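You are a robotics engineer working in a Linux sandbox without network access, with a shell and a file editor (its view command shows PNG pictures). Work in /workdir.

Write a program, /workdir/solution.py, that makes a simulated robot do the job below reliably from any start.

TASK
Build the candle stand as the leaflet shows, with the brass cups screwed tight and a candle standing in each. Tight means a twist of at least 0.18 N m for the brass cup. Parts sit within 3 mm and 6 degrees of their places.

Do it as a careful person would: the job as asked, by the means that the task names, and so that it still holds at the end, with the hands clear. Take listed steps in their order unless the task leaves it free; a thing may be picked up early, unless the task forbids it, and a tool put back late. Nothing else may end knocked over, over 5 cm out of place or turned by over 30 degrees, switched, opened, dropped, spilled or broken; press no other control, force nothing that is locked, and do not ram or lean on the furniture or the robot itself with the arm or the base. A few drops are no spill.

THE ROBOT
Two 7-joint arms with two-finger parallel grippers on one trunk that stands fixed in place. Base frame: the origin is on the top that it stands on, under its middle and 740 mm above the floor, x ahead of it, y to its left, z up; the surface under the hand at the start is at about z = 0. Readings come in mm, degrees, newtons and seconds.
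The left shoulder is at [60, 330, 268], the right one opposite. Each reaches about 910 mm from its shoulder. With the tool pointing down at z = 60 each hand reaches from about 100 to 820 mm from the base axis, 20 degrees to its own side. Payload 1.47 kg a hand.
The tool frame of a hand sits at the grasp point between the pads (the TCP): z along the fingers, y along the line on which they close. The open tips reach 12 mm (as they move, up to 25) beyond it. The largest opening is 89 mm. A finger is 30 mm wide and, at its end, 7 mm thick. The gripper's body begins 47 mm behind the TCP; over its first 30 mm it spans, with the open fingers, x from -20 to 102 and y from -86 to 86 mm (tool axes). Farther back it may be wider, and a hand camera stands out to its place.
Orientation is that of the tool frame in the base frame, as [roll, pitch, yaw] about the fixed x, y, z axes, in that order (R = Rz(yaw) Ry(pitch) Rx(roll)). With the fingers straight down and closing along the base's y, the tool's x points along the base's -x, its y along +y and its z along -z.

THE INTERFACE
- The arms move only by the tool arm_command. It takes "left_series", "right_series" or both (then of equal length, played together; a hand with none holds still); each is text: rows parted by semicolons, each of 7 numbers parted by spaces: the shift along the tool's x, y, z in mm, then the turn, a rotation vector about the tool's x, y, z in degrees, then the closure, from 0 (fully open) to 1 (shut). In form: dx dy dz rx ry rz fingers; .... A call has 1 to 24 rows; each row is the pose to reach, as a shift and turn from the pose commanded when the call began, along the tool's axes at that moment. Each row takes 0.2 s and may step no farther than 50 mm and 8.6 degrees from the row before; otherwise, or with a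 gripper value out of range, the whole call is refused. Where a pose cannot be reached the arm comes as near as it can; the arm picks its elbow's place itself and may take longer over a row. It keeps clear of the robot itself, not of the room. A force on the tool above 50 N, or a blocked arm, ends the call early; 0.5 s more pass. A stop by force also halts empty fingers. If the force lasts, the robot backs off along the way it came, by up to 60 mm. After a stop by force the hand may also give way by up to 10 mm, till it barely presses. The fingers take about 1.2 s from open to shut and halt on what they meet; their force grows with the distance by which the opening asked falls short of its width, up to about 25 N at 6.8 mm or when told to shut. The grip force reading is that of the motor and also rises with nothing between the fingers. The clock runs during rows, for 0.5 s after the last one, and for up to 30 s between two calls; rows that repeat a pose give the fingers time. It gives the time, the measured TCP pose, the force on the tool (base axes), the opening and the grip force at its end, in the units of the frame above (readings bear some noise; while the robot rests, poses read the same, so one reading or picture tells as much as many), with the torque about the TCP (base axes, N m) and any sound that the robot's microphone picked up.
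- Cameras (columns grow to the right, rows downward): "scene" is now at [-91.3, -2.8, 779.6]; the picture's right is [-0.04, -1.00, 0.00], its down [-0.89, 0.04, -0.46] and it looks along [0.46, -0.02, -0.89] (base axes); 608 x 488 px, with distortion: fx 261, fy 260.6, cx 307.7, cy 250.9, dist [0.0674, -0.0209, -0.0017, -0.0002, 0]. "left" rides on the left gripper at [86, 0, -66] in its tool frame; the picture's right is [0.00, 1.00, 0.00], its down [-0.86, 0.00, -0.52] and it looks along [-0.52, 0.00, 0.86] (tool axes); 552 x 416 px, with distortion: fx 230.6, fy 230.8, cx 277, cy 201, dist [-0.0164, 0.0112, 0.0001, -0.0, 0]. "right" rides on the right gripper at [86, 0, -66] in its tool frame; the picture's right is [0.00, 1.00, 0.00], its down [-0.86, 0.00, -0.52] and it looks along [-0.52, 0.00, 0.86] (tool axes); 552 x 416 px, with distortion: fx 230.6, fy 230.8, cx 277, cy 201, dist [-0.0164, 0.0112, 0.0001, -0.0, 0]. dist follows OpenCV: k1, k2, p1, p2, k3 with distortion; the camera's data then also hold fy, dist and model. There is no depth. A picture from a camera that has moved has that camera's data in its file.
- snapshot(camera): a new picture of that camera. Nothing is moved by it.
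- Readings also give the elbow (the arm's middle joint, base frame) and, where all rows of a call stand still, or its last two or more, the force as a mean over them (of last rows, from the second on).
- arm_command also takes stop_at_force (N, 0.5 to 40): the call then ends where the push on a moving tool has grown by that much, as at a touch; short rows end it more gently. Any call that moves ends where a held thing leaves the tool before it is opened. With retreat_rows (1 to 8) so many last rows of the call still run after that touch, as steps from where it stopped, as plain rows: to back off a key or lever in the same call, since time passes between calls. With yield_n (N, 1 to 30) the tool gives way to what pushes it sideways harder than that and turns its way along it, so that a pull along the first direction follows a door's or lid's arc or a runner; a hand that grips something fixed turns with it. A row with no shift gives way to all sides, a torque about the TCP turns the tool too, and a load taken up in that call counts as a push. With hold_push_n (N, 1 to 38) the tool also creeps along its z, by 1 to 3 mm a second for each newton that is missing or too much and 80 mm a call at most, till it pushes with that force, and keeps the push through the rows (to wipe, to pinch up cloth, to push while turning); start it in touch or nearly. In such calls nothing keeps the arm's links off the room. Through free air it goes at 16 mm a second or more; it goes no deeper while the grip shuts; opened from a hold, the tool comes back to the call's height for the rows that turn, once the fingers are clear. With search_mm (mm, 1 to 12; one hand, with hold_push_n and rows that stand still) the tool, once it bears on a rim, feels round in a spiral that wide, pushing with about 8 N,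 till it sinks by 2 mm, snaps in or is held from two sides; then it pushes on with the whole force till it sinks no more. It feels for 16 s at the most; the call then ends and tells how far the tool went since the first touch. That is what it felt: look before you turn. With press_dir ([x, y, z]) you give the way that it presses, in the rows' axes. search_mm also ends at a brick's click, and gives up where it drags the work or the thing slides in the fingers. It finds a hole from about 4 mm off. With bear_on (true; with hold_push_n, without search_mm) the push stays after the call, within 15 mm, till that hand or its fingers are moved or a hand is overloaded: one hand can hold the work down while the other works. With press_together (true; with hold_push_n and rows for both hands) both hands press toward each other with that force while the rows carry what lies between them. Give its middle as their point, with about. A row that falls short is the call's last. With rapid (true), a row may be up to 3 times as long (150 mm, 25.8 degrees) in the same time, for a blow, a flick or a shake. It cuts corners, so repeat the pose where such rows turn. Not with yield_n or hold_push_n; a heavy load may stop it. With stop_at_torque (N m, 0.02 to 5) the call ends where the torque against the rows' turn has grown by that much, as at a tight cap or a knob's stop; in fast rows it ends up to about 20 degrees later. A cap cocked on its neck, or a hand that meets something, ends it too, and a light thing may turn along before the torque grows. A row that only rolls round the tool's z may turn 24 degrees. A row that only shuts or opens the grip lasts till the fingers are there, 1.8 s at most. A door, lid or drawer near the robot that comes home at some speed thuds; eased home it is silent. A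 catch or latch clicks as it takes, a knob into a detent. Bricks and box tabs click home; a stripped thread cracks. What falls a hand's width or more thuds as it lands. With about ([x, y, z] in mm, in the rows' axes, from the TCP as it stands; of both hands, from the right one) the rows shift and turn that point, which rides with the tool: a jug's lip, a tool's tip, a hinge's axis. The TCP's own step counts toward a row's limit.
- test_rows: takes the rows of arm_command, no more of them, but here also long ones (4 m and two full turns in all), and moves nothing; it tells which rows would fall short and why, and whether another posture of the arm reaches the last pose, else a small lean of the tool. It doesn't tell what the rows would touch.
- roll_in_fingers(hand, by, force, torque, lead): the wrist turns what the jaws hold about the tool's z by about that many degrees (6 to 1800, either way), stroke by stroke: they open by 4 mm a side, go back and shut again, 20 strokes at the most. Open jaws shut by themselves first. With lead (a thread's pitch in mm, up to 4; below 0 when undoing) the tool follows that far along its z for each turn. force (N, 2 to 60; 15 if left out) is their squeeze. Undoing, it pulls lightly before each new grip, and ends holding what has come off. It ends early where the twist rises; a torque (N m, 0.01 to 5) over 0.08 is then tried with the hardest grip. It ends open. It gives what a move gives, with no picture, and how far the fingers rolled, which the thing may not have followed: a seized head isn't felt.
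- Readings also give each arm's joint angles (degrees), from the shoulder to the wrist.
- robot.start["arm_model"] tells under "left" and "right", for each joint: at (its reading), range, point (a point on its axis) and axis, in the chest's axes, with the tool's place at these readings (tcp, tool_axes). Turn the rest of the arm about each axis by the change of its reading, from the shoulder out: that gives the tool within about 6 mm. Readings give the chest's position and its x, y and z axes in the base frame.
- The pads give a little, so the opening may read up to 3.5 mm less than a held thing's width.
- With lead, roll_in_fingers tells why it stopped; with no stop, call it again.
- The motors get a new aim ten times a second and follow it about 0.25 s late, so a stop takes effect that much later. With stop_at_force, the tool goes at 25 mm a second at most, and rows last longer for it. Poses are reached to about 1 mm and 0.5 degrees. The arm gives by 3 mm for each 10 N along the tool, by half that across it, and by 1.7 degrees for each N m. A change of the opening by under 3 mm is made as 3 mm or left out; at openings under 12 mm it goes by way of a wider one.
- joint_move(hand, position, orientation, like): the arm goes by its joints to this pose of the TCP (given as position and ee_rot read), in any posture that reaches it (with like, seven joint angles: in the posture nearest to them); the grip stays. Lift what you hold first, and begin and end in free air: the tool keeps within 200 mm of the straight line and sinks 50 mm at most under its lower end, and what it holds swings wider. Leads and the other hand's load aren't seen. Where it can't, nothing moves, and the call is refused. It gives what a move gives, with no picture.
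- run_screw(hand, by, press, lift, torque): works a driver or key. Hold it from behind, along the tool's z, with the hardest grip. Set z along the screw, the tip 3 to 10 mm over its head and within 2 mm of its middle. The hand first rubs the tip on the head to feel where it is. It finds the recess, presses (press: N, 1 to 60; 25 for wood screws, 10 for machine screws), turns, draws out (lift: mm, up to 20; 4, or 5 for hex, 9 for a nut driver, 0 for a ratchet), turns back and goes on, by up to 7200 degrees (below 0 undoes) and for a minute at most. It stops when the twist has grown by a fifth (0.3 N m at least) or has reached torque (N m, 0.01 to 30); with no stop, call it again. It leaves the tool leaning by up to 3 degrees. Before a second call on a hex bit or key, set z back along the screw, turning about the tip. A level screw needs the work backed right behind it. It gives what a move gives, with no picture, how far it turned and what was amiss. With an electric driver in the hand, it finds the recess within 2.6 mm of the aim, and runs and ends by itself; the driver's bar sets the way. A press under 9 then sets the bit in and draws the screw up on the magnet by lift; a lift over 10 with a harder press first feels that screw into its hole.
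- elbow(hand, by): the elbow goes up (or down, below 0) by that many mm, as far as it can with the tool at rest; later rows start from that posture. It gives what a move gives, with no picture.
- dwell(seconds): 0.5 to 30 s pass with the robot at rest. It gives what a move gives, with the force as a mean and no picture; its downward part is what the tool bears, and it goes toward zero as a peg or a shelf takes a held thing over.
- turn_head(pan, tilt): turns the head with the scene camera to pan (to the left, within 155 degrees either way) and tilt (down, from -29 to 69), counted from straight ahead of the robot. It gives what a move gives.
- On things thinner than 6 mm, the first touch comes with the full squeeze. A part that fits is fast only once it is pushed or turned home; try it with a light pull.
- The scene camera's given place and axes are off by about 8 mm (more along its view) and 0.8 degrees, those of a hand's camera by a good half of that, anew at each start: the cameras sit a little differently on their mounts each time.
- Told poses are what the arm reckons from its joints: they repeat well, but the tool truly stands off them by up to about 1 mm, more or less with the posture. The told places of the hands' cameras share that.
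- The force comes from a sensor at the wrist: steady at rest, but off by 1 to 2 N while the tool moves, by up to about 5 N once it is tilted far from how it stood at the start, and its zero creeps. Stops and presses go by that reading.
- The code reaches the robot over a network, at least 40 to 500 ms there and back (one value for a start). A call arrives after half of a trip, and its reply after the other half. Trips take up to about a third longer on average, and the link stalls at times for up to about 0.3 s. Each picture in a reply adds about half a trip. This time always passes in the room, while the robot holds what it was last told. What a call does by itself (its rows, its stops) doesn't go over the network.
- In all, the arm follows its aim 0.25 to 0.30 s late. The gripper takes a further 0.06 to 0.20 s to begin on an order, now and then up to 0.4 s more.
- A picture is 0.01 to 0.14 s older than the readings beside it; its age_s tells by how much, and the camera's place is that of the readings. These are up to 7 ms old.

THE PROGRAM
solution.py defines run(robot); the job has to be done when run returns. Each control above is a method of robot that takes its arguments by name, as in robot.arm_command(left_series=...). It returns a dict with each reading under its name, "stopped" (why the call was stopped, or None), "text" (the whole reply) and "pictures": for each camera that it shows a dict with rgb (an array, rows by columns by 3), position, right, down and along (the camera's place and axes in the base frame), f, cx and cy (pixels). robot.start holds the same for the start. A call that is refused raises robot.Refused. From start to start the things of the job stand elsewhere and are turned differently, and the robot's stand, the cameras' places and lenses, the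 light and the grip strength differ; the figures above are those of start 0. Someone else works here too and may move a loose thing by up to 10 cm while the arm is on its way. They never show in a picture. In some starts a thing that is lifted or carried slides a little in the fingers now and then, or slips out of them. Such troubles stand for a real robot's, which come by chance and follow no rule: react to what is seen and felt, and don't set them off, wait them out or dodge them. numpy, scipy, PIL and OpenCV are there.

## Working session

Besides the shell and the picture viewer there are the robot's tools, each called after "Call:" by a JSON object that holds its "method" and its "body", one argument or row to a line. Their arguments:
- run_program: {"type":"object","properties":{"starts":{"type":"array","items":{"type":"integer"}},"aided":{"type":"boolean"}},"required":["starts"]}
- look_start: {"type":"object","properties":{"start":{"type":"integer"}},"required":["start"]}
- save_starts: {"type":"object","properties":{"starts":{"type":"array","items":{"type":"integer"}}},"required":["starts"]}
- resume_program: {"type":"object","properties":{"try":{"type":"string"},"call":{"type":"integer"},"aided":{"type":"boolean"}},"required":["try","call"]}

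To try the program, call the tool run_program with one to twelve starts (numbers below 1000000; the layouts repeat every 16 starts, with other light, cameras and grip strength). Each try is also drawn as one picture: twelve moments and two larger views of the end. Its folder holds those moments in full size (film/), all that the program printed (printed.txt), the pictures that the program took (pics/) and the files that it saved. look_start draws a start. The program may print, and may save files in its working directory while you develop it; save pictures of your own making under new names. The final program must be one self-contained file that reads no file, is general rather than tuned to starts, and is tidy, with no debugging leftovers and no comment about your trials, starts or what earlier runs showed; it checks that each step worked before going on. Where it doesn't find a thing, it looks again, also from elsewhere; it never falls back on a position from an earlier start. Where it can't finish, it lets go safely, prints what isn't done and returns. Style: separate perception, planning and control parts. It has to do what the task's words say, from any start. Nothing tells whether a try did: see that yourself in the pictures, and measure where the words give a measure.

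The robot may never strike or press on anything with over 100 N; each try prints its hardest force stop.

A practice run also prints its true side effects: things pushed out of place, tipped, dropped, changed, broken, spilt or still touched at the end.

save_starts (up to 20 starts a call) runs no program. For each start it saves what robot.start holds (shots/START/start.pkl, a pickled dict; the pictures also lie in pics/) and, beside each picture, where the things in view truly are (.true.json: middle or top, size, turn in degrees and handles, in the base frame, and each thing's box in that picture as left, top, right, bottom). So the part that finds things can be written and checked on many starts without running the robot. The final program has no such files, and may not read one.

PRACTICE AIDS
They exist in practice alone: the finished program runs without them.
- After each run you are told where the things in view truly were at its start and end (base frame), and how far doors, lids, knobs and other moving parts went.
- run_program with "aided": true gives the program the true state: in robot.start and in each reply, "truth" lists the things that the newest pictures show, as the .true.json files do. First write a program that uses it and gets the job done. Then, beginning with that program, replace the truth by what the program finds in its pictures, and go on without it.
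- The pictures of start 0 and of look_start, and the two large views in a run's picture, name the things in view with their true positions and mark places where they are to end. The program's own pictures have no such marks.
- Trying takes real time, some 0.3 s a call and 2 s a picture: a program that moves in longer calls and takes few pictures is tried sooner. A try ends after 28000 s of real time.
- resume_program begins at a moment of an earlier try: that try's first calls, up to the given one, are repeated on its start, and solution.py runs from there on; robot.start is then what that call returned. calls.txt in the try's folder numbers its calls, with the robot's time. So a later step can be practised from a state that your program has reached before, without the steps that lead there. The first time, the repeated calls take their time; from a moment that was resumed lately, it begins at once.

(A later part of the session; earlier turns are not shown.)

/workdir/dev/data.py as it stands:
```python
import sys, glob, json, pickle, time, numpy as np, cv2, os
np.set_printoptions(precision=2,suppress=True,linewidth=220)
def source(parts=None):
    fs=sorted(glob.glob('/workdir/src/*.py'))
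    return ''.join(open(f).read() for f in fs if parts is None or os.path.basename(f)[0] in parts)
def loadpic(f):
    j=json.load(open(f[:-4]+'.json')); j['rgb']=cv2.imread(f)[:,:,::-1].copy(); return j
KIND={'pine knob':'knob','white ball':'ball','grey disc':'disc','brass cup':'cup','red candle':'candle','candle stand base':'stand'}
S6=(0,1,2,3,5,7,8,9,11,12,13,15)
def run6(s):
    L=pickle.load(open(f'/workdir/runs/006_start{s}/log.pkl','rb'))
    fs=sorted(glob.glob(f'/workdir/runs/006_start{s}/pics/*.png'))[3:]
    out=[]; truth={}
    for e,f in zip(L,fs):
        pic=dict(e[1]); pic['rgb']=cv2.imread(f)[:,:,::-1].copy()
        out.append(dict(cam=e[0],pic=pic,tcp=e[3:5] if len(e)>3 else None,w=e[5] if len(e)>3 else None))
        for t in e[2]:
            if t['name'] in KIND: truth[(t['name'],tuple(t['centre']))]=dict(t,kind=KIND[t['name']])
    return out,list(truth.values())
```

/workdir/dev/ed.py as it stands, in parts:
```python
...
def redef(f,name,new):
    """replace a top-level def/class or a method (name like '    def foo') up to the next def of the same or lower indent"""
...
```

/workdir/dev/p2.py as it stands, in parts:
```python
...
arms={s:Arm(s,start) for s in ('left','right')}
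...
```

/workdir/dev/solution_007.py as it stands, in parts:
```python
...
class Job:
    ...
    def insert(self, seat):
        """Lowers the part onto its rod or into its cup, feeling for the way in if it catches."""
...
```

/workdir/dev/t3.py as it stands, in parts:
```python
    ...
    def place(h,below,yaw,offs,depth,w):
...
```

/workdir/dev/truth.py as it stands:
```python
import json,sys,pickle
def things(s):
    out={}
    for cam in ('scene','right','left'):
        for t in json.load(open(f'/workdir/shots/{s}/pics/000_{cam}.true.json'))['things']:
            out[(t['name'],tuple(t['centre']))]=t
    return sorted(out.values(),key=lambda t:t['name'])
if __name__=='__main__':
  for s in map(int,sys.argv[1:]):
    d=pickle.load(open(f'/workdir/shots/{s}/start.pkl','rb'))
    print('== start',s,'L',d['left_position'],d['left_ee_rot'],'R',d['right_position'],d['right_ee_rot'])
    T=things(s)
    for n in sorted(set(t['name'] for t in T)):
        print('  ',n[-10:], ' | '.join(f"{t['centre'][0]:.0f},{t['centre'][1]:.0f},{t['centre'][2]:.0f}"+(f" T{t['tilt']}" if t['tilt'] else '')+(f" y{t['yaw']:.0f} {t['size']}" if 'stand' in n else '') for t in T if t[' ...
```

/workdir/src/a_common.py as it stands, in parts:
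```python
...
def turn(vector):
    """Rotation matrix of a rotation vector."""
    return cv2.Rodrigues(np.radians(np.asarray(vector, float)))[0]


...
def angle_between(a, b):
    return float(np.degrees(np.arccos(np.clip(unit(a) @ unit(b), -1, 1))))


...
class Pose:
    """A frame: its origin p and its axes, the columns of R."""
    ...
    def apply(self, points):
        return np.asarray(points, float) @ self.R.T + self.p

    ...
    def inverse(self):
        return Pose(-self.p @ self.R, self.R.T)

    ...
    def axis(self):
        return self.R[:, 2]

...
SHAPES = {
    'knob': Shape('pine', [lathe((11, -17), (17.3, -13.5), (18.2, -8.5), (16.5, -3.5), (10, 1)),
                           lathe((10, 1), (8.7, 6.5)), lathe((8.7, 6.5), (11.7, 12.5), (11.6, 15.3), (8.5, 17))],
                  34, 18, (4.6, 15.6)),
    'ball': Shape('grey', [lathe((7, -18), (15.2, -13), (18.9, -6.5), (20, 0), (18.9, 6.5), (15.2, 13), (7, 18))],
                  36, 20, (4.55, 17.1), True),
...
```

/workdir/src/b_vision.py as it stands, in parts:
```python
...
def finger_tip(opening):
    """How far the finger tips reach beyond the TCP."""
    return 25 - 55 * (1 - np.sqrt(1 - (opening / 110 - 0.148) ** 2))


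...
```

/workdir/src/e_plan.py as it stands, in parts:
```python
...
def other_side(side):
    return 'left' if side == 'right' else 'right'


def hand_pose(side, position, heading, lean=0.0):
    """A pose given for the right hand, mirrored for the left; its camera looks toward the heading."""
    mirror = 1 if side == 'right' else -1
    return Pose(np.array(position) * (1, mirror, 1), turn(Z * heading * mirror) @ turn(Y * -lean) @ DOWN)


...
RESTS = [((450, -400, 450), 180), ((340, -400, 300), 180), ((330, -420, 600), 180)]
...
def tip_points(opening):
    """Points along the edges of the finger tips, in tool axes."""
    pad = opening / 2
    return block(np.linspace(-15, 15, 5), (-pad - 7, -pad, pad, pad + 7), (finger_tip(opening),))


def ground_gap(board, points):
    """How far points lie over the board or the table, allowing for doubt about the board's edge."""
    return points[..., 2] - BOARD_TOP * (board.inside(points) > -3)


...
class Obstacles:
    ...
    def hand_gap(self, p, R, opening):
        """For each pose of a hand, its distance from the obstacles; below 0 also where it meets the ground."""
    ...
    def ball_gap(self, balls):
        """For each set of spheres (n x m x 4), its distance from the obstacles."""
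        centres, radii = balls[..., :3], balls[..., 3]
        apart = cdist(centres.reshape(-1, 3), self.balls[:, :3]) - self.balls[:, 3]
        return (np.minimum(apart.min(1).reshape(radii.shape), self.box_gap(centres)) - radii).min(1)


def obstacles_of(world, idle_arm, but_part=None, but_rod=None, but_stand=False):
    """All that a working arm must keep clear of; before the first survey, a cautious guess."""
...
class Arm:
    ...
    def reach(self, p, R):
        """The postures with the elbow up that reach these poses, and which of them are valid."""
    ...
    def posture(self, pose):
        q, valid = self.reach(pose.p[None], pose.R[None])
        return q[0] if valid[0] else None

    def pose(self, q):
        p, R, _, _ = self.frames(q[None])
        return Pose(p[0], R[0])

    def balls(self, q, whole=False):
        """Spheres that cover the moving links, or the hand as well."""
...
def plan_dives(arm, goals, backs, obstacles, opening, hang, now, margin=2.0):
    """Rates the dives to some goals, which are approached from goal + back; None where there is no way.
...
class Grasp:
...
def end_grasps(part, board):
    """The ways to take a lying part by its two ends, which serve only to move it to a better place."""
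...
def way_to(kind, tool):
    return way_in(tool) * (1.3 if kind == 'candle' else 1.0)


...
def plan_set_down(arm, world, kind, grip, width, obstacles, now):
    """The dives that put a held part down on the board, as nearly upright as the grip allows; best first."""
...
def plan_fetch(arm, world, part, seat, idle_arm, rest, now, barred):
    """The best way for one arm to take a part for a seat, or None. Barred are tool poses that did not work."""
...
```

```bash
cd /workdir && cat src/d_world.py && cat dev/hook.py dev/build.py dev/lg.sh dev/ed.py
```

```text
def in_front(clouds, view, subject):
    """Those of some upright things that stand nearer to a camera than a subject's place; all if there is none."""
    def away(point):
        return np.linalg.norm((point - view.camera.p)[:2])

    return [cloud for cloud in clouds if subject is None or away(cloud.mean(0)) < away(subject)]


@dataclass
class Shot:
    """A picture from a hand's camera, with that hand's pose and opening, and clouds that cover what it holds."""
    picture: dict
    tool: Pose
    opening: float
    load: list = field(default_factory=list)


class Camera:
    """A hand's camera: how it sits off its told place, and how it shows colours."""

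    def __init__(self):
        self.mount, self.tint, self.slack = np.zeros(6), None, 6.0

    def develop(self, shot, subject=None):
        """A view that is blind to the robot, or only to what of it stands in front of a subject's place."""
        view = View(shot.picture, self.mount)
        hand = [shot.tool.apply(cloud) for cloud in hand_clouds(shot.opening, self.slack)]
        view = view.without(hand + shot.load + in_front(ROBOT_CLOUDS, view, subject))
        if self.tint is not None:
            classify(view, self.tint)
        return view

    def balance(self, shots):
        self.tint = board_tint([self.develop(shot) for shot in shots])

    def calibrate(self, shots, board):
        """Finds the mount with which upright parts, seen from several sides, keep their places."""
        views = [self.develop(shot) for shot in shots]

        def level(xy):
            return board.inside(xy) > -250 and abs(board.inside(xy)) > 25

        marks = distinct([s for view in views for s in find_parts([view], board, level, SMALL_KINDS, examine_upright)
                          if s.quality > 0.7])
        guess = np.array([board.resting(SHAPES[mark.kind], mark.pose.p).p for mark in marks])
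        places = guess
        for reach in (12, 0):
            sights = [(view, k, pixel) for view in views for k, mark in enumerate(marks)
                      for pixel in centre_pixel(view, SHAPES[mark.kind], Pose(places[k]), reach)]
            if len(sights) < len(marks) + 4:
                return False
            self.mount, places = adjust_mount(sights, guess)
            for view in views:
                view.remount(self.mount)
        self.slack = 1.5
        return True


SMALL_KINDS = BEADS + ('cup',)


def centre_pixel(view, shape, pose, reach):
    """Where a view shows the middle of an upright part near this pose: one pixel, or none."""
    whole = view.camera.local(pose.p)[2] > 50 and view.shows(view.project(pose.apply(shape.cloud))).all()
    if not whole or view.ray(view.project(pose.p))[2] > -0.55:
        return []
    pose, support = fit([(view, shape)], centred(view, shape, pose, reach)[0] if reach else pose, leeway(10, 0, 0))
    return [view.project(pose.p)] if support > 0.6 else []


def adjust_mount(sights, guess):
    """The mount and the places that best explain some sights, each a view, a place's index and a pixel."""
    def misses(values):
        mount, places = Pose().nudged(values[:6]), values[6:].reshape(-1, 3)
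        pixels = [(view.project(places[k], view.told @ mount) - pixel) / 0.3 for view, k, pixel in sights]
        return np.concatenate(pixels + [values[:3] / 5, values[3:6], ((places - guess) / (50, 50, 0.3)).ravel()])

    rough = least_squares(misses, np.r_[np.zeros(6), guess.ravel()], loss='soft_l1')
    values = least_squares(misses, rough.x, loss='cauchy', f_scale=1.5).x
    return values[:6], values[6:].reshape(-1, 3)


def clouds_of(kind, pose):
    return [pose.apply(piece) for piece in SHAPES[kind].pieces]


class World:
    """What is known of the table: the room, the stand with what is seated on it, and the loose parts."""

    def __init__(self):
        self.board = self.room = self.stand = self.rack = None
        self.seats = leaflet_seats()
        self.seated = []
        self.rider = None       # how far above its seat the next part is, if it is on its rod but not done with
        self.in_hand = False    # whether the next part is being carried
        self.loose = []
        self.doubtful = []      # places where a close look did not find what a far one had shown

    @property
    def next_seat(self):
        return next((seat for seat in self.seats if seat not in self.seated), None)

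    def needed(self, kind):
        """How many parts of a kind must still lie loose."""
        under_way = self.next_seat if self.in_hand or self.rider is not None else None
        return sum(seat.kind == kind for seat in self.seats if seat not in self.seated and seat != under_way)

    def seat_next(self):
        self.seated.append(self.next_seat)
        self.rider = None

    def seat_pose(self, seat):
        return self.stand @ Pose(seat.middle)

    def on_stand(self, stand):
        """The seats whose parts are on the stand, each with that part's pose."""
        found = [(seat, stand @ Pose(seat.middle)) for seat in self.seated]
        if self.rider is not None:
            found.append((self.next_seat, stand @ Pose(self.next_seat.middle + Z * self.rider)))
        return found

    def seated_clouds(self, stand):
        return [cloud for seat, pose in self.on_stand(stand) for cloud in clouds_of(seat.kind, pose)]

    def rod_shapes(self, rod):
        """What shows best of a rod, in the stand's frame: its topmost part and its bare end."""
        stack = [(seat.kind, pose.p) for seat, pose in self.on_stand(Pose()) if seat.rod == rod]
        shapes = [SHAPES[kind].moved(middle) for kind, middle in stack[-1:]]
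        foot = 3 + max((shape.cloud[:, 2].max() for shape in shapes), default=0)
        return shapes + ([rod_shape(rod, foot)] if foot < ROD_LENGTHS[rod] - 12 else [])

    def stand_targets(self, views, pose):
        covered = self.seated_clouds(pose)
        return ([base_target(view.without(covered), pose) for view in views] +
                [(view, shape) for view in views for rod in range(3) for shape in self.rod_shapes(rod)])

    def find_stand(self, views):
        """Looks for the stand anywhere; tells whether it was found."""
        starts = [pose for pose in (rough_base(views), self.stand) if pose]
        fits = [fit(self.stand_targets(views, pose), pose, leeway(20, 5, 5, 8), reaches=(6, 5, 4, 3, 3, 2, 2, 1.5, 1.5))
                for pose in starts]
        pose, support = max(fits, key=lambda f: f[1], default=(None, 0.0))
        log('find_stand', [round(f[1], 2) for f in fits], pose and pose.p, pose and round(pose.tilt, 1))  #DEV
        if support < 0.5:
            return False
        if pose.R[:, 0] @ (self.stand.R[:, 0] if self.stand else Y) < 0:
            pose = pose @ Pose(R=turn(Z * 180))
        if pose.tilt < 1.2:
            ground = BOARD_TOP if pose.p[2] - BASE_HEIGHT > BOARD_TOP / 2 - 1 else 0.0
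            pose = Pose([*pose.p[:2], ground + BASE_HEIGHT], swing(pose.axis, Z) @ pose.R)
        self.stand = pose
        return True

    def track_stand(self, views, rod):
        """Refits the stand near where it was, best at this rod; tells whether the views bear that out."""
        pose, support = fit(self.stand_targets(views, self.stand), self.stand, leeway(3, 0, 0, 1.5),
                            reaches=(6, 4, 3, 2, 1.5, 1.5))
        targets = [(view, shape) for view in views for shape in self.rod_shapes(rod)]
        there, rod_support = fit(targets, pose, leeway(0.3, 0, 0), reaches=(2, 1.5, 1.5))
        log('track', pose.p - self.stand.p, there.p - pose.p, 'sup %.2f %.2f' % (support, rod_support), 'rod', there.apply(X * ROD_SPOTS[rod]))  #DEV
        if support < 0.45:
            return False
        self.stand = there if rod_support > 0.4 else pose
        return True

    def height_on_rod(self, views, seat):
        """How far above this seat the views show a part on its rod, or None if they show none."""
        shape, home = SHAPES[seat.kind], self.seat_pose(seat)
        others = [cloud for other, pose in self.on_stand(self.stand) if other.rod != seat.rod
                  for cloud in clouds_of(other.kind, pose)]
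        views = [view.unshaded().without(in_front(others, view, home.p)) for view in views]
        views = [view for view in views if view.shows(view.project(home.apply(shape.cloud))).mean() > 0.4]
        targets = [(view, shape) for view in sorted(views, key=lambda view: -view.scale(home.p))[:3]]
        slide = np.c_[leeway(0.15, 0, 0), np.r_[home.axis * 3, 0, 0, 0]]
        best, height = 0.5, None
        for start in np.arange(0, seat.entry, 4.0) if targets else ():
            pose, quality = rated_fit(targets, home.shifted(home.axis * start), slide)
            if start == 0: log('rod-check', seat, 'q %.2f h %.1f' % (quality, (pose.p - home.p) @ home.axis))  #DEV
            if quality > best:
                best, height = quality, float((pose.p - home.p) @ home.axis)
            if best > 0.7:
                break
        log('  best q %.2f' % best, height)  #DEV
        return height if height is None or height > -6 else None

    def open_ground(self, xy):
        """Whether a loose part can lie at this place."""
        room, (x, y) = self.room, xy[:2]
        on_leaflet = x > room.leaflet[0] and room.leaflet[1] < y < room.leaflet[2]
        on_stand = (np.abs(self.stand.local([x, y, self.stand.p[2]])[:2]) < (BASE_LENGTH / 2, BASE_WIDTH / 2)).all()
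        return -90 < x < room.far and room.right < y < room.left and not on_leaflet and not on_stand

    def clear_of_stand(self, view, subject=None):
        """A view that is blind to the stacks on the stand, or only to those in front of a subject's place."""
        return view.without(in_front(self.seated_clouds(self.stand), view, subject))

    def find_loose(self, views):
        """Lists the loose parts anew, from views of the whole table."""
        views = [self.clear_of_stand(view) for view in views]
        standing = [s for s in standing_candles(views) if self.open_ground(s.pose.p)]
        if len(standing) > 1 and (self.rack is None or len(standing) == 3):
            self.rack = rectangle(np.float32([s.pose.p[:2] for s in standing]), RACK_TOP)[0]
        views = [view.without([c for s in standing for c in clouds_of('candle', s.pose)]) for view in views]
        found = standing + lying_candles(views, self.board) + find_parts(views, self.board, self.open_ground, SMALL_KINDS)
        for s in found:
            s.quality -= 0.15 * sum(np.linalg.norm(s.pose.p - place) < 8 for place in self.doubtful)
        self.loose = []
        for kind in SHAPES:
            ranked = distinct([s for s in found if s.kind == kind and self.open_ground(s.pose.p)])
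            self.loose += [s for k, s in enumerate(ranked) if k < self.needed(kind) or s.quality > 0.72]

    def forget(self, part):
        self.doubtful.append(part.pose.p)
        self.loose = [s for s in self.loose if s is not part]

    def missing(self):
        return [kind for kind in SHAPES if sum(s.kind == kind for s in self.loose) < self.needed(kind)]

    def refit(self, view, part):
        """Fits a loose part to a close view; tells whether it still lies where it was thought to."""
        view = self.clear_of_stand(view, part.pose.p)
        if part.kind == 'candle' and part.pose.tilt < 30:
            seen = examine_candle([view], part.pose)
        else:
            lean = 8 if part.pose.tilt > 0 or part.kind == 'ball' else 0
            seen = appraise([view], part.kind, part.pose, leeway(5, 0.15, lean))
        edges = fit([(view.unshaded(), SHAPES[part.kind])], seen.pose, leeway(0.1, 0, 0), reaches=(1.5,))[1]
        log('refit', part.kind, seen.pose.p, seen.pose.p - part.pose.p, 'tilt %.0f/%.0f e %.2f q %.2f' % (part.pose.tilt, seen.pose.tilt, edges, seen.quality))  #DEV
        if (seen.quality < 0.4 and edges < 0.7) or np.linalg.norm(seen.pose.p - part.pose.p) > 6:
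            return False
        axis = Z if part.pose.tilt == 0 and seen.pose.tilt < 7 else seen.pose.axis * np.sign(seen.pose.axis @ part.pose.axis)
        part.pose = Pose(seen.pose.p, swing(part.pose.axis, axis) @ part.pose.R)
        return True

    def notice(self, view):
        """Adds the parts that a view shows where none was known."""
        def unknown(xy):
            near = np.linalg.norm(xy - view.camera.p[:2]) < 1.3 * view.camera.p[2]
            return near and self.open_ground(xy) and all(np.linalg.norm(xy - s.pose.p[:2]) > 14 for s in self.loose)

        tall = [c for s in self.loose if s.kind == 'candle' for c in clouds_of(s.kind, s.pose)]
        for seen in find_parts([self.clear_of_stand(view).without(tall)], self.board, unknown, SMALL_KINDS):
            whole = view.shows(view.project(seen.pose.apply(SHAPES[seen.kind].cloud))).mean() > 0.8
            if seen.quality > 0.65 and whole and unknown(seen.pose.p[:2]):
                log('noticed', seen.kind, seen.pose.p, 'tilt %.0f q %.2f' % (seen.pose.tilt, seen.quality))  #DEV
                self.loose = [s for s in self.loose if np.linalg.norm(s.pose.p - seen.pose.p) > 28] + [seen]


import time as _time, pickle as _pickle, traceback as _tb
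np.set_printoptions(precision=1, suppress=True, linewidth=250)
_L = dict(f=None, job=None, n=2, t0=_time.time(), shots=[], calls=0, sb=[])
def log(*a):
    if _L['f'] is None: _L['f'] = open('log.txt', 'w', buffering=1)
    t = _L['job'].link.readings['clock'] if _L['job'] else 0
    if a[0] == 'SETBACK': _L['sb'].append('%.0f %s' % (t, str(a[1])[:60]))
    print('%.0f' % t, *a, file=_L['f'])
def log_call(link, control, args):
    _L['calls'] += 1
    r = link.readings; side = args.get('hand') or [k for k in args if k.endswith('_series')][0].split('_')[0]
    extra = [l[:170] for l in r['text'].split('\n') if not l.startswith(('left_', 'right_', 'clock', 'chest', 'head', 'left joints', 'right joints', 'truth'))]
    opts = {k: v for k, v in args.items() if k not in ('hand', 'position', 'orientation', 'like', 'press_dir') and not k.endswith('_series')}
    log('  .', _L['calls'], control[:5], side[0], r[side + '_position'], 'w', r[side + '_width'], 'F', r[side + '_ft_force'], 'q', np.round(r[side + '_joint angles']).astype(int), opts or '', *extra)
def log_shot(hand, reply):
    _L['n'] += 1; _L['calls'] += 1
    job = _L['job']; ld = job.load
    truth = [(t['name'], t['centre'], t['yaw'], t['tilt']) for t in reply.get('truth', [])]
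    pic = {k: v for k, v in reply['pictures'][hand.side].items() if k != 'rgb'}
    w = job.world
    _L['shots'].append(dict(n=_L['n'], side=hand.side, pic=pic, tool=(hand.pose.p, hand.pose.R), w=hand.opening, truth=truth,
        load=ld and (ld.kind, ld.grip.p, ld.grip.R), stand=w.stand and (w.stand.p, w.stand.R), seated=[w.seats.index(s) for s in w.seated],
        loose=[(s.kind, s.pose.p, s.pose.R) for s in w.loose], clock=job.link.readings['clock'], rider=w.rider))
    near = [t for t in truth if np.linalg.norm(np.array(t[1][:2]) - hand.pose.p[:2]) < 40 or t[0].endswith('base')]
    log('  pic', _L['n'], hand.side[0], *['%s%s y%.0f T%s' % (t[0].split()[-1], [int(v) for v in t[1]], t[2], t[3]) for t in near])
    _dump()
def _dump():
    job = _L['job']; w = job.world
    _pickle.dump(dict(shots=_L['shots'], cams={s: (c.mount, c.tint) for s, c in job.cameras.items()},
        board=w.board and (w.board.pose.p, w.board.pose.R, w.board.half), room=w.room and (w.room.far, w.room.right, w.room.left, w.room.leaflet), rack=w.rack and (w.rack.p, w.rack.R)), open('shots.pkl', 'wb'))
def log_world(w):
    log('WORLD stand', w.stand.p, 'tilt %.1f' % w.stand.tilt, 'missing', w.missing(), *['%s%s T%.0f q%.2f' % (s.kind, s.pose.p.round().astype(int), s.pose.tilt, s.quality) for s in w.loose])
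def log_begin(job):
    _L['job'] = job
def log_end(job):
    _dump()
    print('t %.0f wall %.0f cpu %.0f' % (job.link.readings['clock'], _time.time() - _L['t0'], _time.process_time()), *_L['sb'][:8], sep='|')
class _Abort(Exception): pass
_log0, _run0 = log, run
def log(*a):
    _log0(*a)
    if _L['job'] and (len(_L['sb']) > 9 or _L['job'].link.readings['clock'] > 1300 or sum('tight' in s for s in _L['sb']) > 1): raise _Abort()
def run(robot):
    try: _run0(robot)
    except _Abort:
        print('ABORTED'); log_end(_L['job'])
import sys,glob,re
src=''.join(open(f).read() for f in sorted(glob.glob('/workdir/src/*.py')))
if 'final' in sys.argv: src=''.join(l for l in src.splitlines(True) if not l.rstrip().endswith('#DEV'))
else: src+=open('/workdir/dev/hook.py').read()+''.join(open(a).read() for a in sys.argv[1:])
open('/workdir/solution.py','w').write(src); compile(src,'solution.py','exec'); print(len(src.splitlines()),'lines')
#!/bin/bash
# usage: lg.sh run_dir from to [all]
f=/workdir/runs/$1/log.txt
awk -v a=$2 -v b=$3 '$1>=a && $1<=b' $f | { [ -z "$4" ] && grep -vE '^[0-9]+   \. |^[0-9]+ test' || cat; } | sed -E "s/  +/ /g; s/\[ /[/g; s/ \]/]/g; s/the force on the tool changed by as much as was asked.*/FORCE/; s/stopped in row/row/; s/ \((left|right) hand\)//; s/'//g; s/stop_at_//; s/the commanded pose.*//" | cut -c1-${W:-210}
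import re
def sub(f,a,b):
    f='/workdir/src/'+{'a':'a_common.py','b':'b_vision.py','c':'c_detect.py','d':'d_world.py','e':'e_plan.py','f':'f_control.py','g':'g_job.py'}.get(f,f)
    s=open(f).read(); assert s.count(a)==1,(f,s.count(a),a); open(f,'w').write(s.replace(a,b))
def redef(f,name,new):
    """replace a top-level def/class or a method (name like '    def foo') up to the next def of the same or lower indent"""
    f='/workdir/src/'+{'a':'a_common.py','b':'b_vision.py','c':'c_detect.py','d':'d_world.py','e':'e_plan.py','f':'f_control.py','g':'g_job.py'}[f]
    L=open(f).read().split('\n'); ind=len(name)-len(name.lstrip())
    i,=[k for k,l in enumerate(L) if l.startswith(name+'(') or l.startswith(name+':')]
    j=i+1
    while j<len(L) and (not L[j].strip() or len(L[j])-len(L[j].lstrip())>ind): j+=1
    while not L[j-1].strip(): j-=1
    L[i:j]=new.strip('\n').split('\n') if new else []
    if not new:
        while i<len(L) and not L[i].strip(): del L[i]
    open(f,'w').write('\n'.join(L))
```

```bash
cd /workdir && cat dev/p2.py dev/p1.py dev/r.py
```

```text
from r import *
D=load_run('011_start9'); s=D['shots'][-1]; w=world_of(D,s)
print(w.room, w.board.pose.p,w.board.half,w.rack.p)
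start=pickle.load(open('/workdir/shots/9/start.pkl','rb'))
arms={s:Arm(s,start) for s in ('left','right')}
part,=[p for p in w.loose if p.kind=='ball']; print(part.pose.p,part.pose.axis)
G=grasps(part,w.board); print(len(G))
for side,arm in arms.items():
    o=other_side(side); idle=arms[o].balls(arms[o].posture(hand_pose(o,*RESTS[0]))[None],whole=True)[0]
    ob=obstacles_of(w,idle,but_part=part)
    now=arm.posture(hand_pose(side,*RESTS[0]))
    dv=plan_dives(arm,[g.tool for g in G],np.array([way_to('ball',g.tool) for g in G]),ob,58,45,now)
    print(side,sum(d is not None for d in dv))
    for g,d in list(zip(G,dv))[:14]:
        q,v=arm.reach(g.tool.p[None],g.tool.R[None])
        print('  %.1f pitch %.0f'%(g.cost,pitch_of(g.grip)),g.tool.axis.round(2),g.tool.R[:,0].round(2),v,q.round(),ob.hand_gap(g.tool.p[None],g.tool.R[None],58).round(),ob.ball_gap(arm.balls(q)).round(),d and round(d.cost,1))
import sys; sys.path.insert(0,'/workdir/dev')
from data import *
from truth import things
def log(*a): pass
exec(source('abcde'))
BOARDS={7:(337,76,-90)}
EXTRA={9:[('ball',(165,-419,18),0)]}
def true_world(s):
    T=things(s); w=World(); st=pickle.load(open(f'/workdir/shots/{s}/start.pkl','rb'))
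    b=[t for t in T if 'work board' in t['name']]; bx,by,yaw=BOARDS.get(s) or (*b[0]['centre'][:2],b[0]['yaw'])
    w.board=Board(Pose([bx,by,9],turn(Z*yaw)),np.array([450,175.]))
    ry=-24 if s==9 else by; rx=337 if s==9 else bx
    w.room=Room(rx+396,ry-615,ry+560,(rx+192,ry-210,ry+212))
    for t in T:
        k=KIND.get(t['name']); c=np.array(t['centre'],float)
        if k=='stand':
            R=turn(Z*t['yaw']); R=turn(Y*-t['tilt'])@R
            w.stand=Pose(c-R[:,2]*45.5,R)
            if not t['tilt']: w.stand.p[2]=37
        elif k:
            R=turn(Y*-t['tilt']) if k!='ball' else turn(Z*40)@turn(Y*t['tilt'])
            w.loose.append(Sighting(k,Pose(c,R),0.9))
    for k,c,tl in EXTRA.get(s,[]): w.loose.append(Sighting(k,Pose(c),0.9))
    w.rack=rectangle(np.float32([x.pose.p[:2] for x in w.loose if x.kind=='candle']),RACK_TOP)[0]
    return w,{h:Arm(h,st) for h in ('left','right')},st
if __name__=='__main__':
  for s in map(int,sys.argv[1:]):
    w,arms,st=true_world(s); t0=time.time()
    restq={(h,k):arms[h].posture(hand_pose(h,*RESTS[k])) for h in arms for k in range(len(RESTS))}
    idle=lambda h,k: arms[other_side(h)].balls(restq[other_side(h),k][None],True)[0]
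    msg=''
    if not stands_firmly(w):
        pl=level_places(w); msg=f'move {w.stand.p.round()} -> '
        if pl:
            mv=[plan_stand_move(arms[h],w,pl[0],obstacles_of(w,idle(h,0),but_stand=True),restq[h,0]) for h in arms]
            msg+=f'{pl[0].p.round()} turn {turn_vector(pl[0].R@w.stand.R.T)[2]:.0f} {[m and round(m[0].cost+m[1].cost,1) for m in mv]} {time.time()-t0:.1f}s'; w.stand=pl[0]
    print('==',s,msg); out=[]
    for seat in w.seats:
        t0=time.time()
        for k in range(len(RESTS)):
            P=[plan_fetch(arms[h],w,p,seat,idle(h,k),k,restq[h,0],[]) for h in arms for p in w.loose if p.kind==seat.kind]
            P=[p for p in P if p]
            if P: break
        if not P: print('  NO PLAN',seat,[p.pose.p for p in w.loose if p.kind==seat.kind]); w.seated.append(seat); continue
        f=min(P,key=lambda f:f.cost); ob=obstacles_of(w,idle(f.side,k))
        r=route(arms[f.side],restq[f.side,0],f.dive.posture,ob,60)
        D=plan_seating(arms[f.side],w,seat,f.grasp.grip,f.grasp.width,obstacles_of(w,idle(f.side,k),f.part,seat.rod),f.dive.posture)
        r2=D and route(arms[f.side],f.dive.posture,D[0].posture,obstacles_of(w,idle(f.side,k),f.part),f.grasp.width,part_balls(seat.kind,f.grasp.grip))
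        lean=angle_between(f.grasp.tool.axis,-Z)
        if f.cost>5 or not r or not r2 or len(r)+len(r2)>2 or k: print(f'  {seat.kind}{seat.rod} {f.part.pose.p.round().astype(int)} T{f.part.pose.tilt:.0f} {f.side[0]} rest{k} cost {f.cost:.1f} lean {lean:.0f} pitch {pitch_of(f.grasp.grip):.0f} grip {f.grasp.grip.p.round(1)} direct {f.direct} q {f.dive.posture.round().astype(int)} legs {r and len(r)} {r2 and len(r2)} {time.time()-t0:.1f}s')
        w.loose.remove(f.part); w.seated.append(seat)
# replay helpers
import sys; sys.path.insert(0,'/workdir/dev')
from data import *
def log(*a):
    if VERB: print(*a)
VERB=True
exec(source('abcde'))
def load_run(r):
    D=pickle.load(open(f'/workdir/runs/{r}/shots.pkl','rb')); D['run']=r
    D['cam']={}
    for s,(m,t) in D['cams'].items():
        c=Camera(); c.mount,c.tint,c.slack=m,t,1.5; D['cam'][s]=c
    fs=sorted(glob.glob(f'/workdir/runs/{r}/pics/*.png'),key=lambda f:int(f.split('/')[-1].split('_')[0]))
    fs=[f for f in fs if not f.split('/')[-1].startswith('000')]
    for s,f in zip(D['shots'],fs): s['file']=f
    D['by']={s['n']:s for s in D['shots']}
    return D
def shot_of(D,s):
    pic=dict(s['pic']); pic['rgb']=cv2.imread(s['file'])[:,:,::-1].copy()
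    return Shot(pic,Pose(*s['tool']),s['w'])
def view_of(D,s):
    if isinstance(s,int): s=D['by'][s]
    return D['cam'][s['side']].develop(shot_of(D,s))
def world_of(D,s):
    if isinstance(s,int): s=D['by'][s]
    w=World(); w.board=Board(Pose(*D['board'][:2]),D['board'][2]); w.room=Room(*D['room']); w.rack=D['rack'] and Pose(*D['rack'])
    w.stand=s['stand'] and Pose(*s['stand']); w.seated=[w.seats[k] for k in s['seated']]
    w.loose=[Sighting(k,Pose(p,R),0.9) for k,p,R in s['loose']]
    return w
def zoom(v,items,at,half=None,S=400,txt='',gain=1.4):
    c=v.project(at); half=half or 34*v.scale(at); s=S/2/half
    M=np.array([[-s,0,S/2+s*c[0]],[0,-s,S/2+s*c[1]]])
    src=np.clip(v.rgb[:,:,::-1]*gain,0,255).astype(np.uint8); src[v.blind>0,0]=np.minimum(src[v.blind>0,0],200)+50
    im=cv2.warpAffine(src,M,(S,S),flags=cv2.INTER_CUBIC)
    for k,(sh,pose) in enumerate(items):
        P,N,B=contour(v,sh,pose)
        for p in v.project(P): cv2.circle(im,tuple((M@np.r_[p,1]).round().astype(int)),1,[(255,0,255),(0,255,0),(0,255,255)][k%3],-1)
    cv2.putText(im,txt,(3,12),0,0.42,(0,255,255))
    return im
def grid(ims,cols,out='/workdir/dev/v.png'):
    ims=list(ims)
    while len(ims)%cols: ims.append(np.zeros_like(ims[0]))
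    cv2.imwrite(out,np.vstack([np.hstack(ims[k:k+cols]) for k in range(0,len(ims),cols)]))
def held_truth(s):
    tool=Pose(*s['tool']); c=[t for t in s['truth'] if KIND.get(t[0])==s['load'][0] and np.linalg.norm(tool.p-t[1])<70]
    return c and (tool.local(c[0][1]),c[0][3])
```

```bash
cd /workdir/dev && cat >> p2.py <<'E'
seat=w.next_seat; print(seat)
for side,arm in arms.items():
    o=other_side(side); idle=arms[o].balls(arms[o].posture(hand_pose(o,*RESTS[0]))[None],whole=True)[0]
    now=arm.posture(hand_pose(side,*RESTS[0])); t0=time.time()
    f=plan_fetch(arm,w,part,seat,idle,0,now,[])
    print(side,f and (f.cost,f.direct,f.grasp.grip.p,f.grasp.grip.axis,f.grasp.tool.axis),time.time()-t0)
    if f:
        d=plan_set_down(arm,w,'ball',f.grasp.grip,f.grasp.width,obstacles_of(w,idle,but_part=part),now)
        print(len(d),[(x.goal.p.round(),x.goal.axis.round(2),x.goal.R[:,1].round(2),round((x.goal@f.grasp.grip).tilt)) for x in d[:3]])
E
(timeout 250 python3 p2.py | tail -8) & (timeout 280 python3 p1.py 0 3 13 14 15 > /tmp/p1.txt 2>&1) ; wait; cat /tmp/p1.txt
```

```text
  7.5 pitch 60 [ 0.32 -0.01 -0.95] [ 0.95 -0.03  0.32] [ True] [[  2.  24.   0. 130. -10.   8.  13.]] [-18.] [32.] None
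  7.7 pitch 75 [ 0.06 -0.   -1.  ] [ 1.   -0.03  0.06] [ True] [[  3.  28.   0. 116.  -1.  32.   5.]] [-17.] [11.] None
  7.7 pitch 75 [ 0.06 -0.   -1.  ] [-1.    0.03 -0.06] [False] [[   3.   28.    0.  116.   -1.   32. -175.]] [-17.] [11.] None
  7.7 pitch 68 [ 0.19 -0.01 -0.98] [ 0.98 -0.03  0.19] [ True] [[  3.  25.  -0. 124.  -3.  20.   7.]] [-18.] [20.] None
  7.7 pitch 68 [ 0.19 -0.01 -0.98] [-0.98  0.03 -0.19] [False] [[   3.   25.    0.  124.   -3.   20. -173.]] [-18.] [20.] None
ball on the middle rod
left None 0.27298712730407715
right None 0.25960278511047363
== 0 
  disc1 [ 204 -231   16] T24 r rest0 cost 11.9 lean 28 pitch 52 grip [ 8.   0.  11.7] direct True q [ 21 -37   0 149  10  96  19] legs 1 1 1.3s
== 3 
  knob1 [100  43  17] T0 r rest0 cost 9.3 lean 23 pitch 23 grip [ 6.7  0.  12.3] direct True q [ 77  -3   0 119  12  84  28] legs 1 1 1.3s
  disc1 [ 205 -354   17] T29 r rest0 cost 11.8 lean 24 pitch 52 grip [ 8.   0.  11.7] direct True q [ -6 -47   0 153  -2  97  -5] legs 1 1 1.0s
== 13 move [238. -37.  37.] -> [238. -37.  37.] turn 24 [np.float64(0.9), np.float64(0.8)] 0.5s
  knob1 [255 256  26] T0 r rest0 cost 7.2 lean 0 pitch 0 grip [0.  0.  9.6] direct True q [72 30  0 76  0 74 -3] legs 1 1 0.7s
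  disc1 [55 85 10] T0 r rest0 cost 5.5 lean 7 pitch 7 grip [-0.   0.  17.7] direct True q [ 88  -6   0 122   5  69  41] legs 2 1 2.5s
  disc1 [ 223 -398   19] T0 r rest0 cost 8.2 lean 15 pitch 15 grip [ 0.   0.  18.7] direct True q [-25 -47   0 153   1  89   5] legs 1 1 1.2s
== 14 move [183. -32.  34.] -> [231. -32.  37.] turn 0 [np.float64(1.0), np.float64(1.3)] 0.4s
  knob1 [ 88 119  17] T0 r rest0 cost 6.0 lean 0 pitch 0 grip [0.  0.  9.6] direct True q [ 86  -4   0 121   0  63  -4] legs 1 1 0.7s
== 15 
  knob1 [154 220  17] T0 l rest0 cost 11.4 lean 22 pitch 23 grip [ 6.7  0.  12.3] direct True q [ 48 -48   0 153   1  97   3] legs 1 1 1.1s
  disc1 [ 218 -339   19] T0 r rest0 cost 9.9 lean 23 pitch 23 grip [ 8.   0.  17.7] direct True q [ -2 -45   0 152  -1  95  -2] legs 1 1 1.3s
```

```bash
cd /workdir/dev && cat >> p2.py <<'E'
print('END')
E=end_grasps(part,w.board); print(len(E), part.pose.tilt, w.room)
arm=arms['right']; idle=arms['left'].balls(arms['left'].posture(hand_pose('left',*RESTS[0]))[None],whole=True)[0]
ob=obstacles_of(w,idle,but_part=part); now=arm.posture(hand_pose('right',*RESTS[0]))
dv=plan_dives(arm,[g.tool for g in E],np.array([way_to('ball',g.tool) for g in E]),ob,58,45,now)
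for g,d in zip(E,dv):
    q,v=arm.reach(g.tool.p[None],g.tool.R[None])
    print('  %.1f'%(g.cost),g.tool.axis.round(2),g.tool.R[:,0].round(2),v,q.round(),ob.hand_gap(g.tool.p[None],g.tool.R[None],58).round(),ob.ball_gap(arm.balls(q)).round(),d and round(d.cost,1))
    if d: print(len(plan_set_down(arm,w,'ball',g.grip,g.width,ob,now)))
E
python3 p2.py | (head -3; grep -A30 END); ls ../runs/011_start9 ../runs/011_start9/film
```

```text
Room(far=np.float32(732.0), right=np.float64(-640.0), left=np.float64(536.0), leaflet=(np.float64(532.0), np.float64(-236.0), np.float64(188.0))) [335.75 -44.4    9.  ] [449.33 175.79] [ 453.3  -334.88   29.  ]
[ 599.49 -303.95   17.85] [-0.98  0.03  0.2 ]
110
../runs/011_start9:
calls.txt
film
film.png
log.txt
pics
printed.txt
shots.pkl
solution.py

../runs/011_start9/film:
00_0s.png
01_28s.png
02_68s.png
03_94s.png
04_117s.png
05_149s.png
06_199s.png
07_252s.png
08_318s.png
09_397s.png
10_518s.png
11_632s.png
```

```bash
cd /workdir/dev && python3 p2.py | sed -n '/END/,$p'
```

```text
END
2 78.54450092827453 Room(far=np.float32(732.0), right=np.float64(-640.0), left=np.float64(536.0), leaflet=(np.float64(532.0), np.float64(-236.0), np.float64(188.0)))
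  9.6 [-0.2  -0.03 -0.98] [-0.03 -1.    0.03] [ True] [[ 3. 37. -0. 97. -1. 58. 96.]] [-3.] [2.] None
  9.6 [-0.2  -0.03 -0.98] [ 0.03  1.   -0.03] [ True] [[  3.  37.   0.  97.  -1.  58. -84.]] [-52.] [3.] None
```

View /workdir/runs/011_start9/film/11_632s.png

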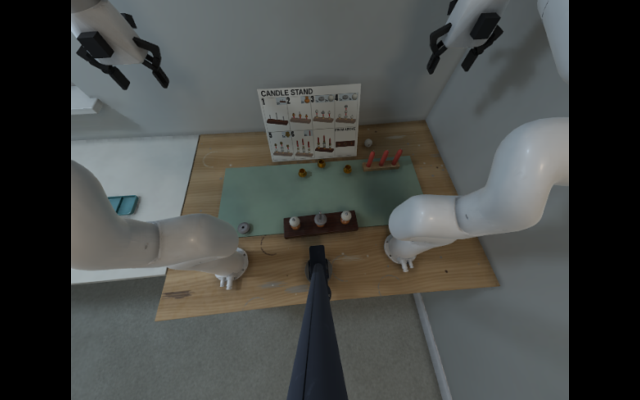

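```bash
cd /workdir/dev && python3 - <<'E'
from ed import *
redef('e','def end_grasps','''
def end_grasps(part, board):
    """The ways to take a lying part by its two ends, which serve only to move it to a better place."""
    height, found = SHAPES[part.kind].height, []
    if part.kind == 'candle' or abs(part.pose.tilt - 90) > 35:
        return []
    for spin, end, inset in itertools.product(range(0, 360, 10), (1, -1), (9, 6, 4)):
        R = turn(Z * spin) @ np.column_stack([Y * end, Z * end, X])
        tool = Pose(R[:, 2] * (inset - finger_tip(height)), R)
        lean = angle_between((part.pose @ tool).axis, -Z)
        if lean < 40 and ground_gap(board, (part.pose @ tool).apply(tip_points(height + 18))).min() > 2:
            found.append(Grasp(12 + 0.05 * lean - 0.3 * inset, part.pose @ tool, tool.inverse(), height))
    return found
''')
E
python3 p2.py | sed -n '/ball on the middle/,$p'; python3 - <<'E'
import sys; sys.path.insert(0,'/workdir/dev')
from truth import things
for t in things(9): print(t['name'],t['centre'],t.get('tilt'))
E
grep -m3 WORLD ../runs/011_start9/log.txt | cut -c1-500
```

```text
ball on the middle rod
left None 0.30667686462402344
right (np.float64(25.838318074455767), False, array([ 0.  ,  0.  , 20.11]), array([0., 1., 0.]), array([-0.16,  0.48, -0.87])) 0.460003137588501
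20 [(array([308.,   9.,  51.]), array([ 0.39, -0.67, -0.63]), array([ 0.31, -0.55,  0.78]), 39), (array([328.,   9.,  51.]), array([ 0.39, -0.67, -0.63]), array([ 0.31, -0.55,  0.78]), 39), (array([308.,  29.,  51.]), array([ 0.39, -0.67, -0.63]), array([ 0.31, -0.55,  0.78]), 39)]
END
28 78.54450092827453 Room(far=np.float32(732.0), right=np.float64(-640.0), left=np.float64(536.0), leaflet=(np.float64(532.0), np.float64(-236.0), np.float64(188.0)))
  12.3 [-0.16  0.48 -0.87] [-0.12 -0.88 -0.46] [ True] [[-8. 39. -0. 96. 30. 63. 68.]] [21.] [20.] 2.4
20
  12.3 [-0.16  0.48 -0.87] [0.12 0.88 0.46] [ True] [[  -8.   39.   -0.   96.   30.   63. -112.]] [2.] [20.] None
  11.3 [-0.18  0.32 -0.93] [-0.09 -0.95 -0.3 ] [ True] [[-4. 37. -0. 97. 21. 59. 77.]] [20.] [15.] 3.8
20
  11.9 [-0.18  0.32 -0.93] [-0.09 -0.95 -0.3 ] [ True] [[-4. 37.  0. 97. 20. 60. 77.]] [19.] [15.] 3.9
20
  11.3 [-0.18  0.32 -0.93] [0.09 0.95 0.3 ] [ True] [[  -4.   37.    0.   97.   21.   59. -103.]] [-20.] [15.] None
  11.9 [-0.18  0.32 -0.93] [0.09 0.95 0.3 ] [ True] [[  -4.   37.    0.   97.   20.   60. -103.]] [-19.] [15.] None
  10.0 [-0.19  0.15 -0.97] [-0.06 -0.99 -0.14] [ True] [[-1. 37.  0. 98. 10. 57. 86.]] [15.] [12.] None
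  10.9 [-0.19  0.15 -0.97] [-0.06 -0.99 -0.14] [ True] [[-1. 36. -0. 98. 10. 58. 86.]] [15.] [11.] None
  11.5 [-0.19  0.15 -0.97] [-0.06 -0.99 -0.14] [ True] [[-1. 36. -0. 97. 10. 58. 86.]] [16.] [11.] None
  10.0 [-0.19  0.15 -0.97] [0.06 0.99 0.14] [ True] [[ -1.  37.  -0.  98.  10.  57. -94.]] [-37.] [12.] None
  10.9 [-0.19  0.15 -0.97] [0.06 0.99 0.14] [ True] [[ -1.  36.  -0.  98.  10.  58. -94.]] [-36.] [11.] None
  11.5 [-0.19  0.15 -0.97] [0.06 0.99 0.14] [ True] [[ -1.  36.   0.  97.  10.  58. -94.]] [-36.] [11.] None
  9.9 [-0.2  -0.03 -0.98] [-0.03 -1.    0.03] [ True] [[ 3. 37. -0. 97. -1. 58. 96.]] [-3.] [2.] None
  10.8 [-0.2  -0.03 -0.98] [-0.03 -1.    0.03] [ True] [[ 3. 37. -0. 97. -1. 58. 96.]] [-3.] [2.] None
  11.4 [-0.2  -0.03 -0.98] [-0.03 -1.    0.03] [ True] [[ 3. 36. -0. 97. -1. 58. 96.]] [-3.] [2.] None
  9.9 [-0.2  -0.03 -0.98] [ 0.03  1.   -0.03] [ True] [[  3.  37.   0.  97.  -1.  58. -84.]] [-52.] [3.] None
  10.8 [-0.2  -0.03 -0.98] [ 0.03  1.   -0.03] [ True] [[  3.  37.  -0.  97.  -1.  58. -84.]] [-52.] [2.] None
  11.4 [-0.2  -0.03 -0.98] [ 0.03  1.   -0.03] [ True] [[  3.  36.  -0.  97.  -1.  58. -84.]] [-52.] [2.] None
  11.0 [-0.2  -0.2  -0.96] [ 0.01 -0.98  0.2 ] [ True] [[  7.  38.   0.  95. -12.  61. 105.]] [-26.] [-46.] None
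  11.6 [-0.2  -0.2  -0.96] [ 0.01 -0.98  0.2 ] [ True] [[  7.  38.   0.  95. -12.  61. 105.]] [-26.] [-46.] None
  11.0 [-0.2  -0.2  -0.96] [-0.01  0.98 -0.2 ] [ True] [[  7.  38.  -0.  95. -12.  61. -75.]] [-55.] [-46.] None
  11.6 [-0.2  -0.2  -0.96] [-0.01  0.98 -0.2 ] [ True] [[  7.  38.   0.  95. -12.  61. -76.]] [-55.] [-46.] None
  11.4 [-0.2  -0.37 -0.91] [ 0.04 -0.93  0.37] [ True] [[ 11.  40.  -0.  93. -21.  65. 112.]] [-47.] [-78.] None
  12.0 [-0.2  -0.37 -0.91] [ 0.04 -0.93  0.37] [ True] [[ 11.  40.  -0.  92. -21.  65. 112.]] [-48.] [-78.] None
  11.4 [-0.2  -0.37 -0.91] [-0.04  0.93 -0.37] [ True] [[ 11.  40.   0.  93. -21.  65. -68.]] [-57.] [-77.] None
  12.0 [-0.2  -0.37 -0.91] [-0.04  0.93 -0.37] [ True] [[ 11.  40.   0.  92. -21.  65. -68.]] [-57.] [-78.] None
  12.5 [-0.19 -0.52 -0.83] [ 0.08 -0.85  0.52] [ True] [[ 15.  43.   0.  89. -29.  71. 119.]] [-58.] [-88.] None
  12.5 [-0.19 -0.52 -0.83] [-0.08  0.85 -0.52] [ True] [[ 15.  43.   0.  89. -29.  71. -61.]] [-52.] [-88.] None
brass cup [484.0, -53.0, 27.0] 0
brass cup [440.0, 40.0, 27.0] 0
brass cup [442.0, -173.0, 27.0] 0
candle stand base [167.0, -23.0, 83.0] 0
candle stand leaflet [632.0, -24.0, 133.0] 0
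candle stand work board [335.0, -44.0, 15.0] 0
grey disc [232.0, -450.0, 19.0] 0
grey disc [195.0, 290.0, 19.0] 0
pine knob [324.0, -20.0, 26.0] 0
pine knob [306.0, 312.0, 26.0] 0
pine knob [43.0, 233.0, 17.0] 0
red candle [454.0, -275.0, 68.0] 0
red candle [454.0, -335.0, 68.0] 0
red candle [453.0, -395.0, 68.0] 0
white ball [337.0, -229.0, 27.0] 0
white ball [600.0, -303.0, 19.0] 80
47 WORLD stand [167.2 -23.6  37. ] tilt 0.0 missing [] knob[324 -21  26] T0 q0.99 knob[306 312  26] T0 q0.97 knob[ 45 232  17] T0 q0.90 ball[ 337 -230   27] T0 q0.99 ball[ 599 -304   19] T79 q0.97 ball[ 165 -419   27] T0 q0.93 disc[ 232 -450   19] T0 q0.77 disc[195 291  19] T0 q0.73 cup[484 -54  27] T0 q0.94 cup[ 442 -174   27] T0 q0.94 cup[439  40  27] T0 q0.92 candle[ 453 -395   68] T0 q0.81 candle[ 454 -275   68] T0 q0.80 candle[ 453 -335   68] T0 q0.72
348 WORLD stand [179.7 -23.3  37. ] tilt 0.0 missing [] ball[ 600 -304   18] T79 q0.98 disc[195 290  19] T0 q0.77 cup[440  40  27] T0 q0.95 cup[ 442 -174   27] T0 q0.95 cup[484 -54  27] T0 q0.93 candle[ 454 -275   68] T0 q0.80 candle[ 453 -395   68] T0 q0.80 candle[ 453 -335   68] T0 q0.70
397 WORLD stand [179.8 -23.3  37. ] tilt 0.0 missing [] ball[ 599 -304   18] T79 q0.97 disc[195 290  19] T0 q0.76 cup[ 442 -174   27] T0 q0.95 cup[440  40  27] T0 q0.94 cup[484 -54  27] T0 q0.93 candle[ 454 -275   68] T0 q0.80 candle[ 453 -395   68] T0 q0.79 candle[ 453 -335   68] T0 q0.68
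```

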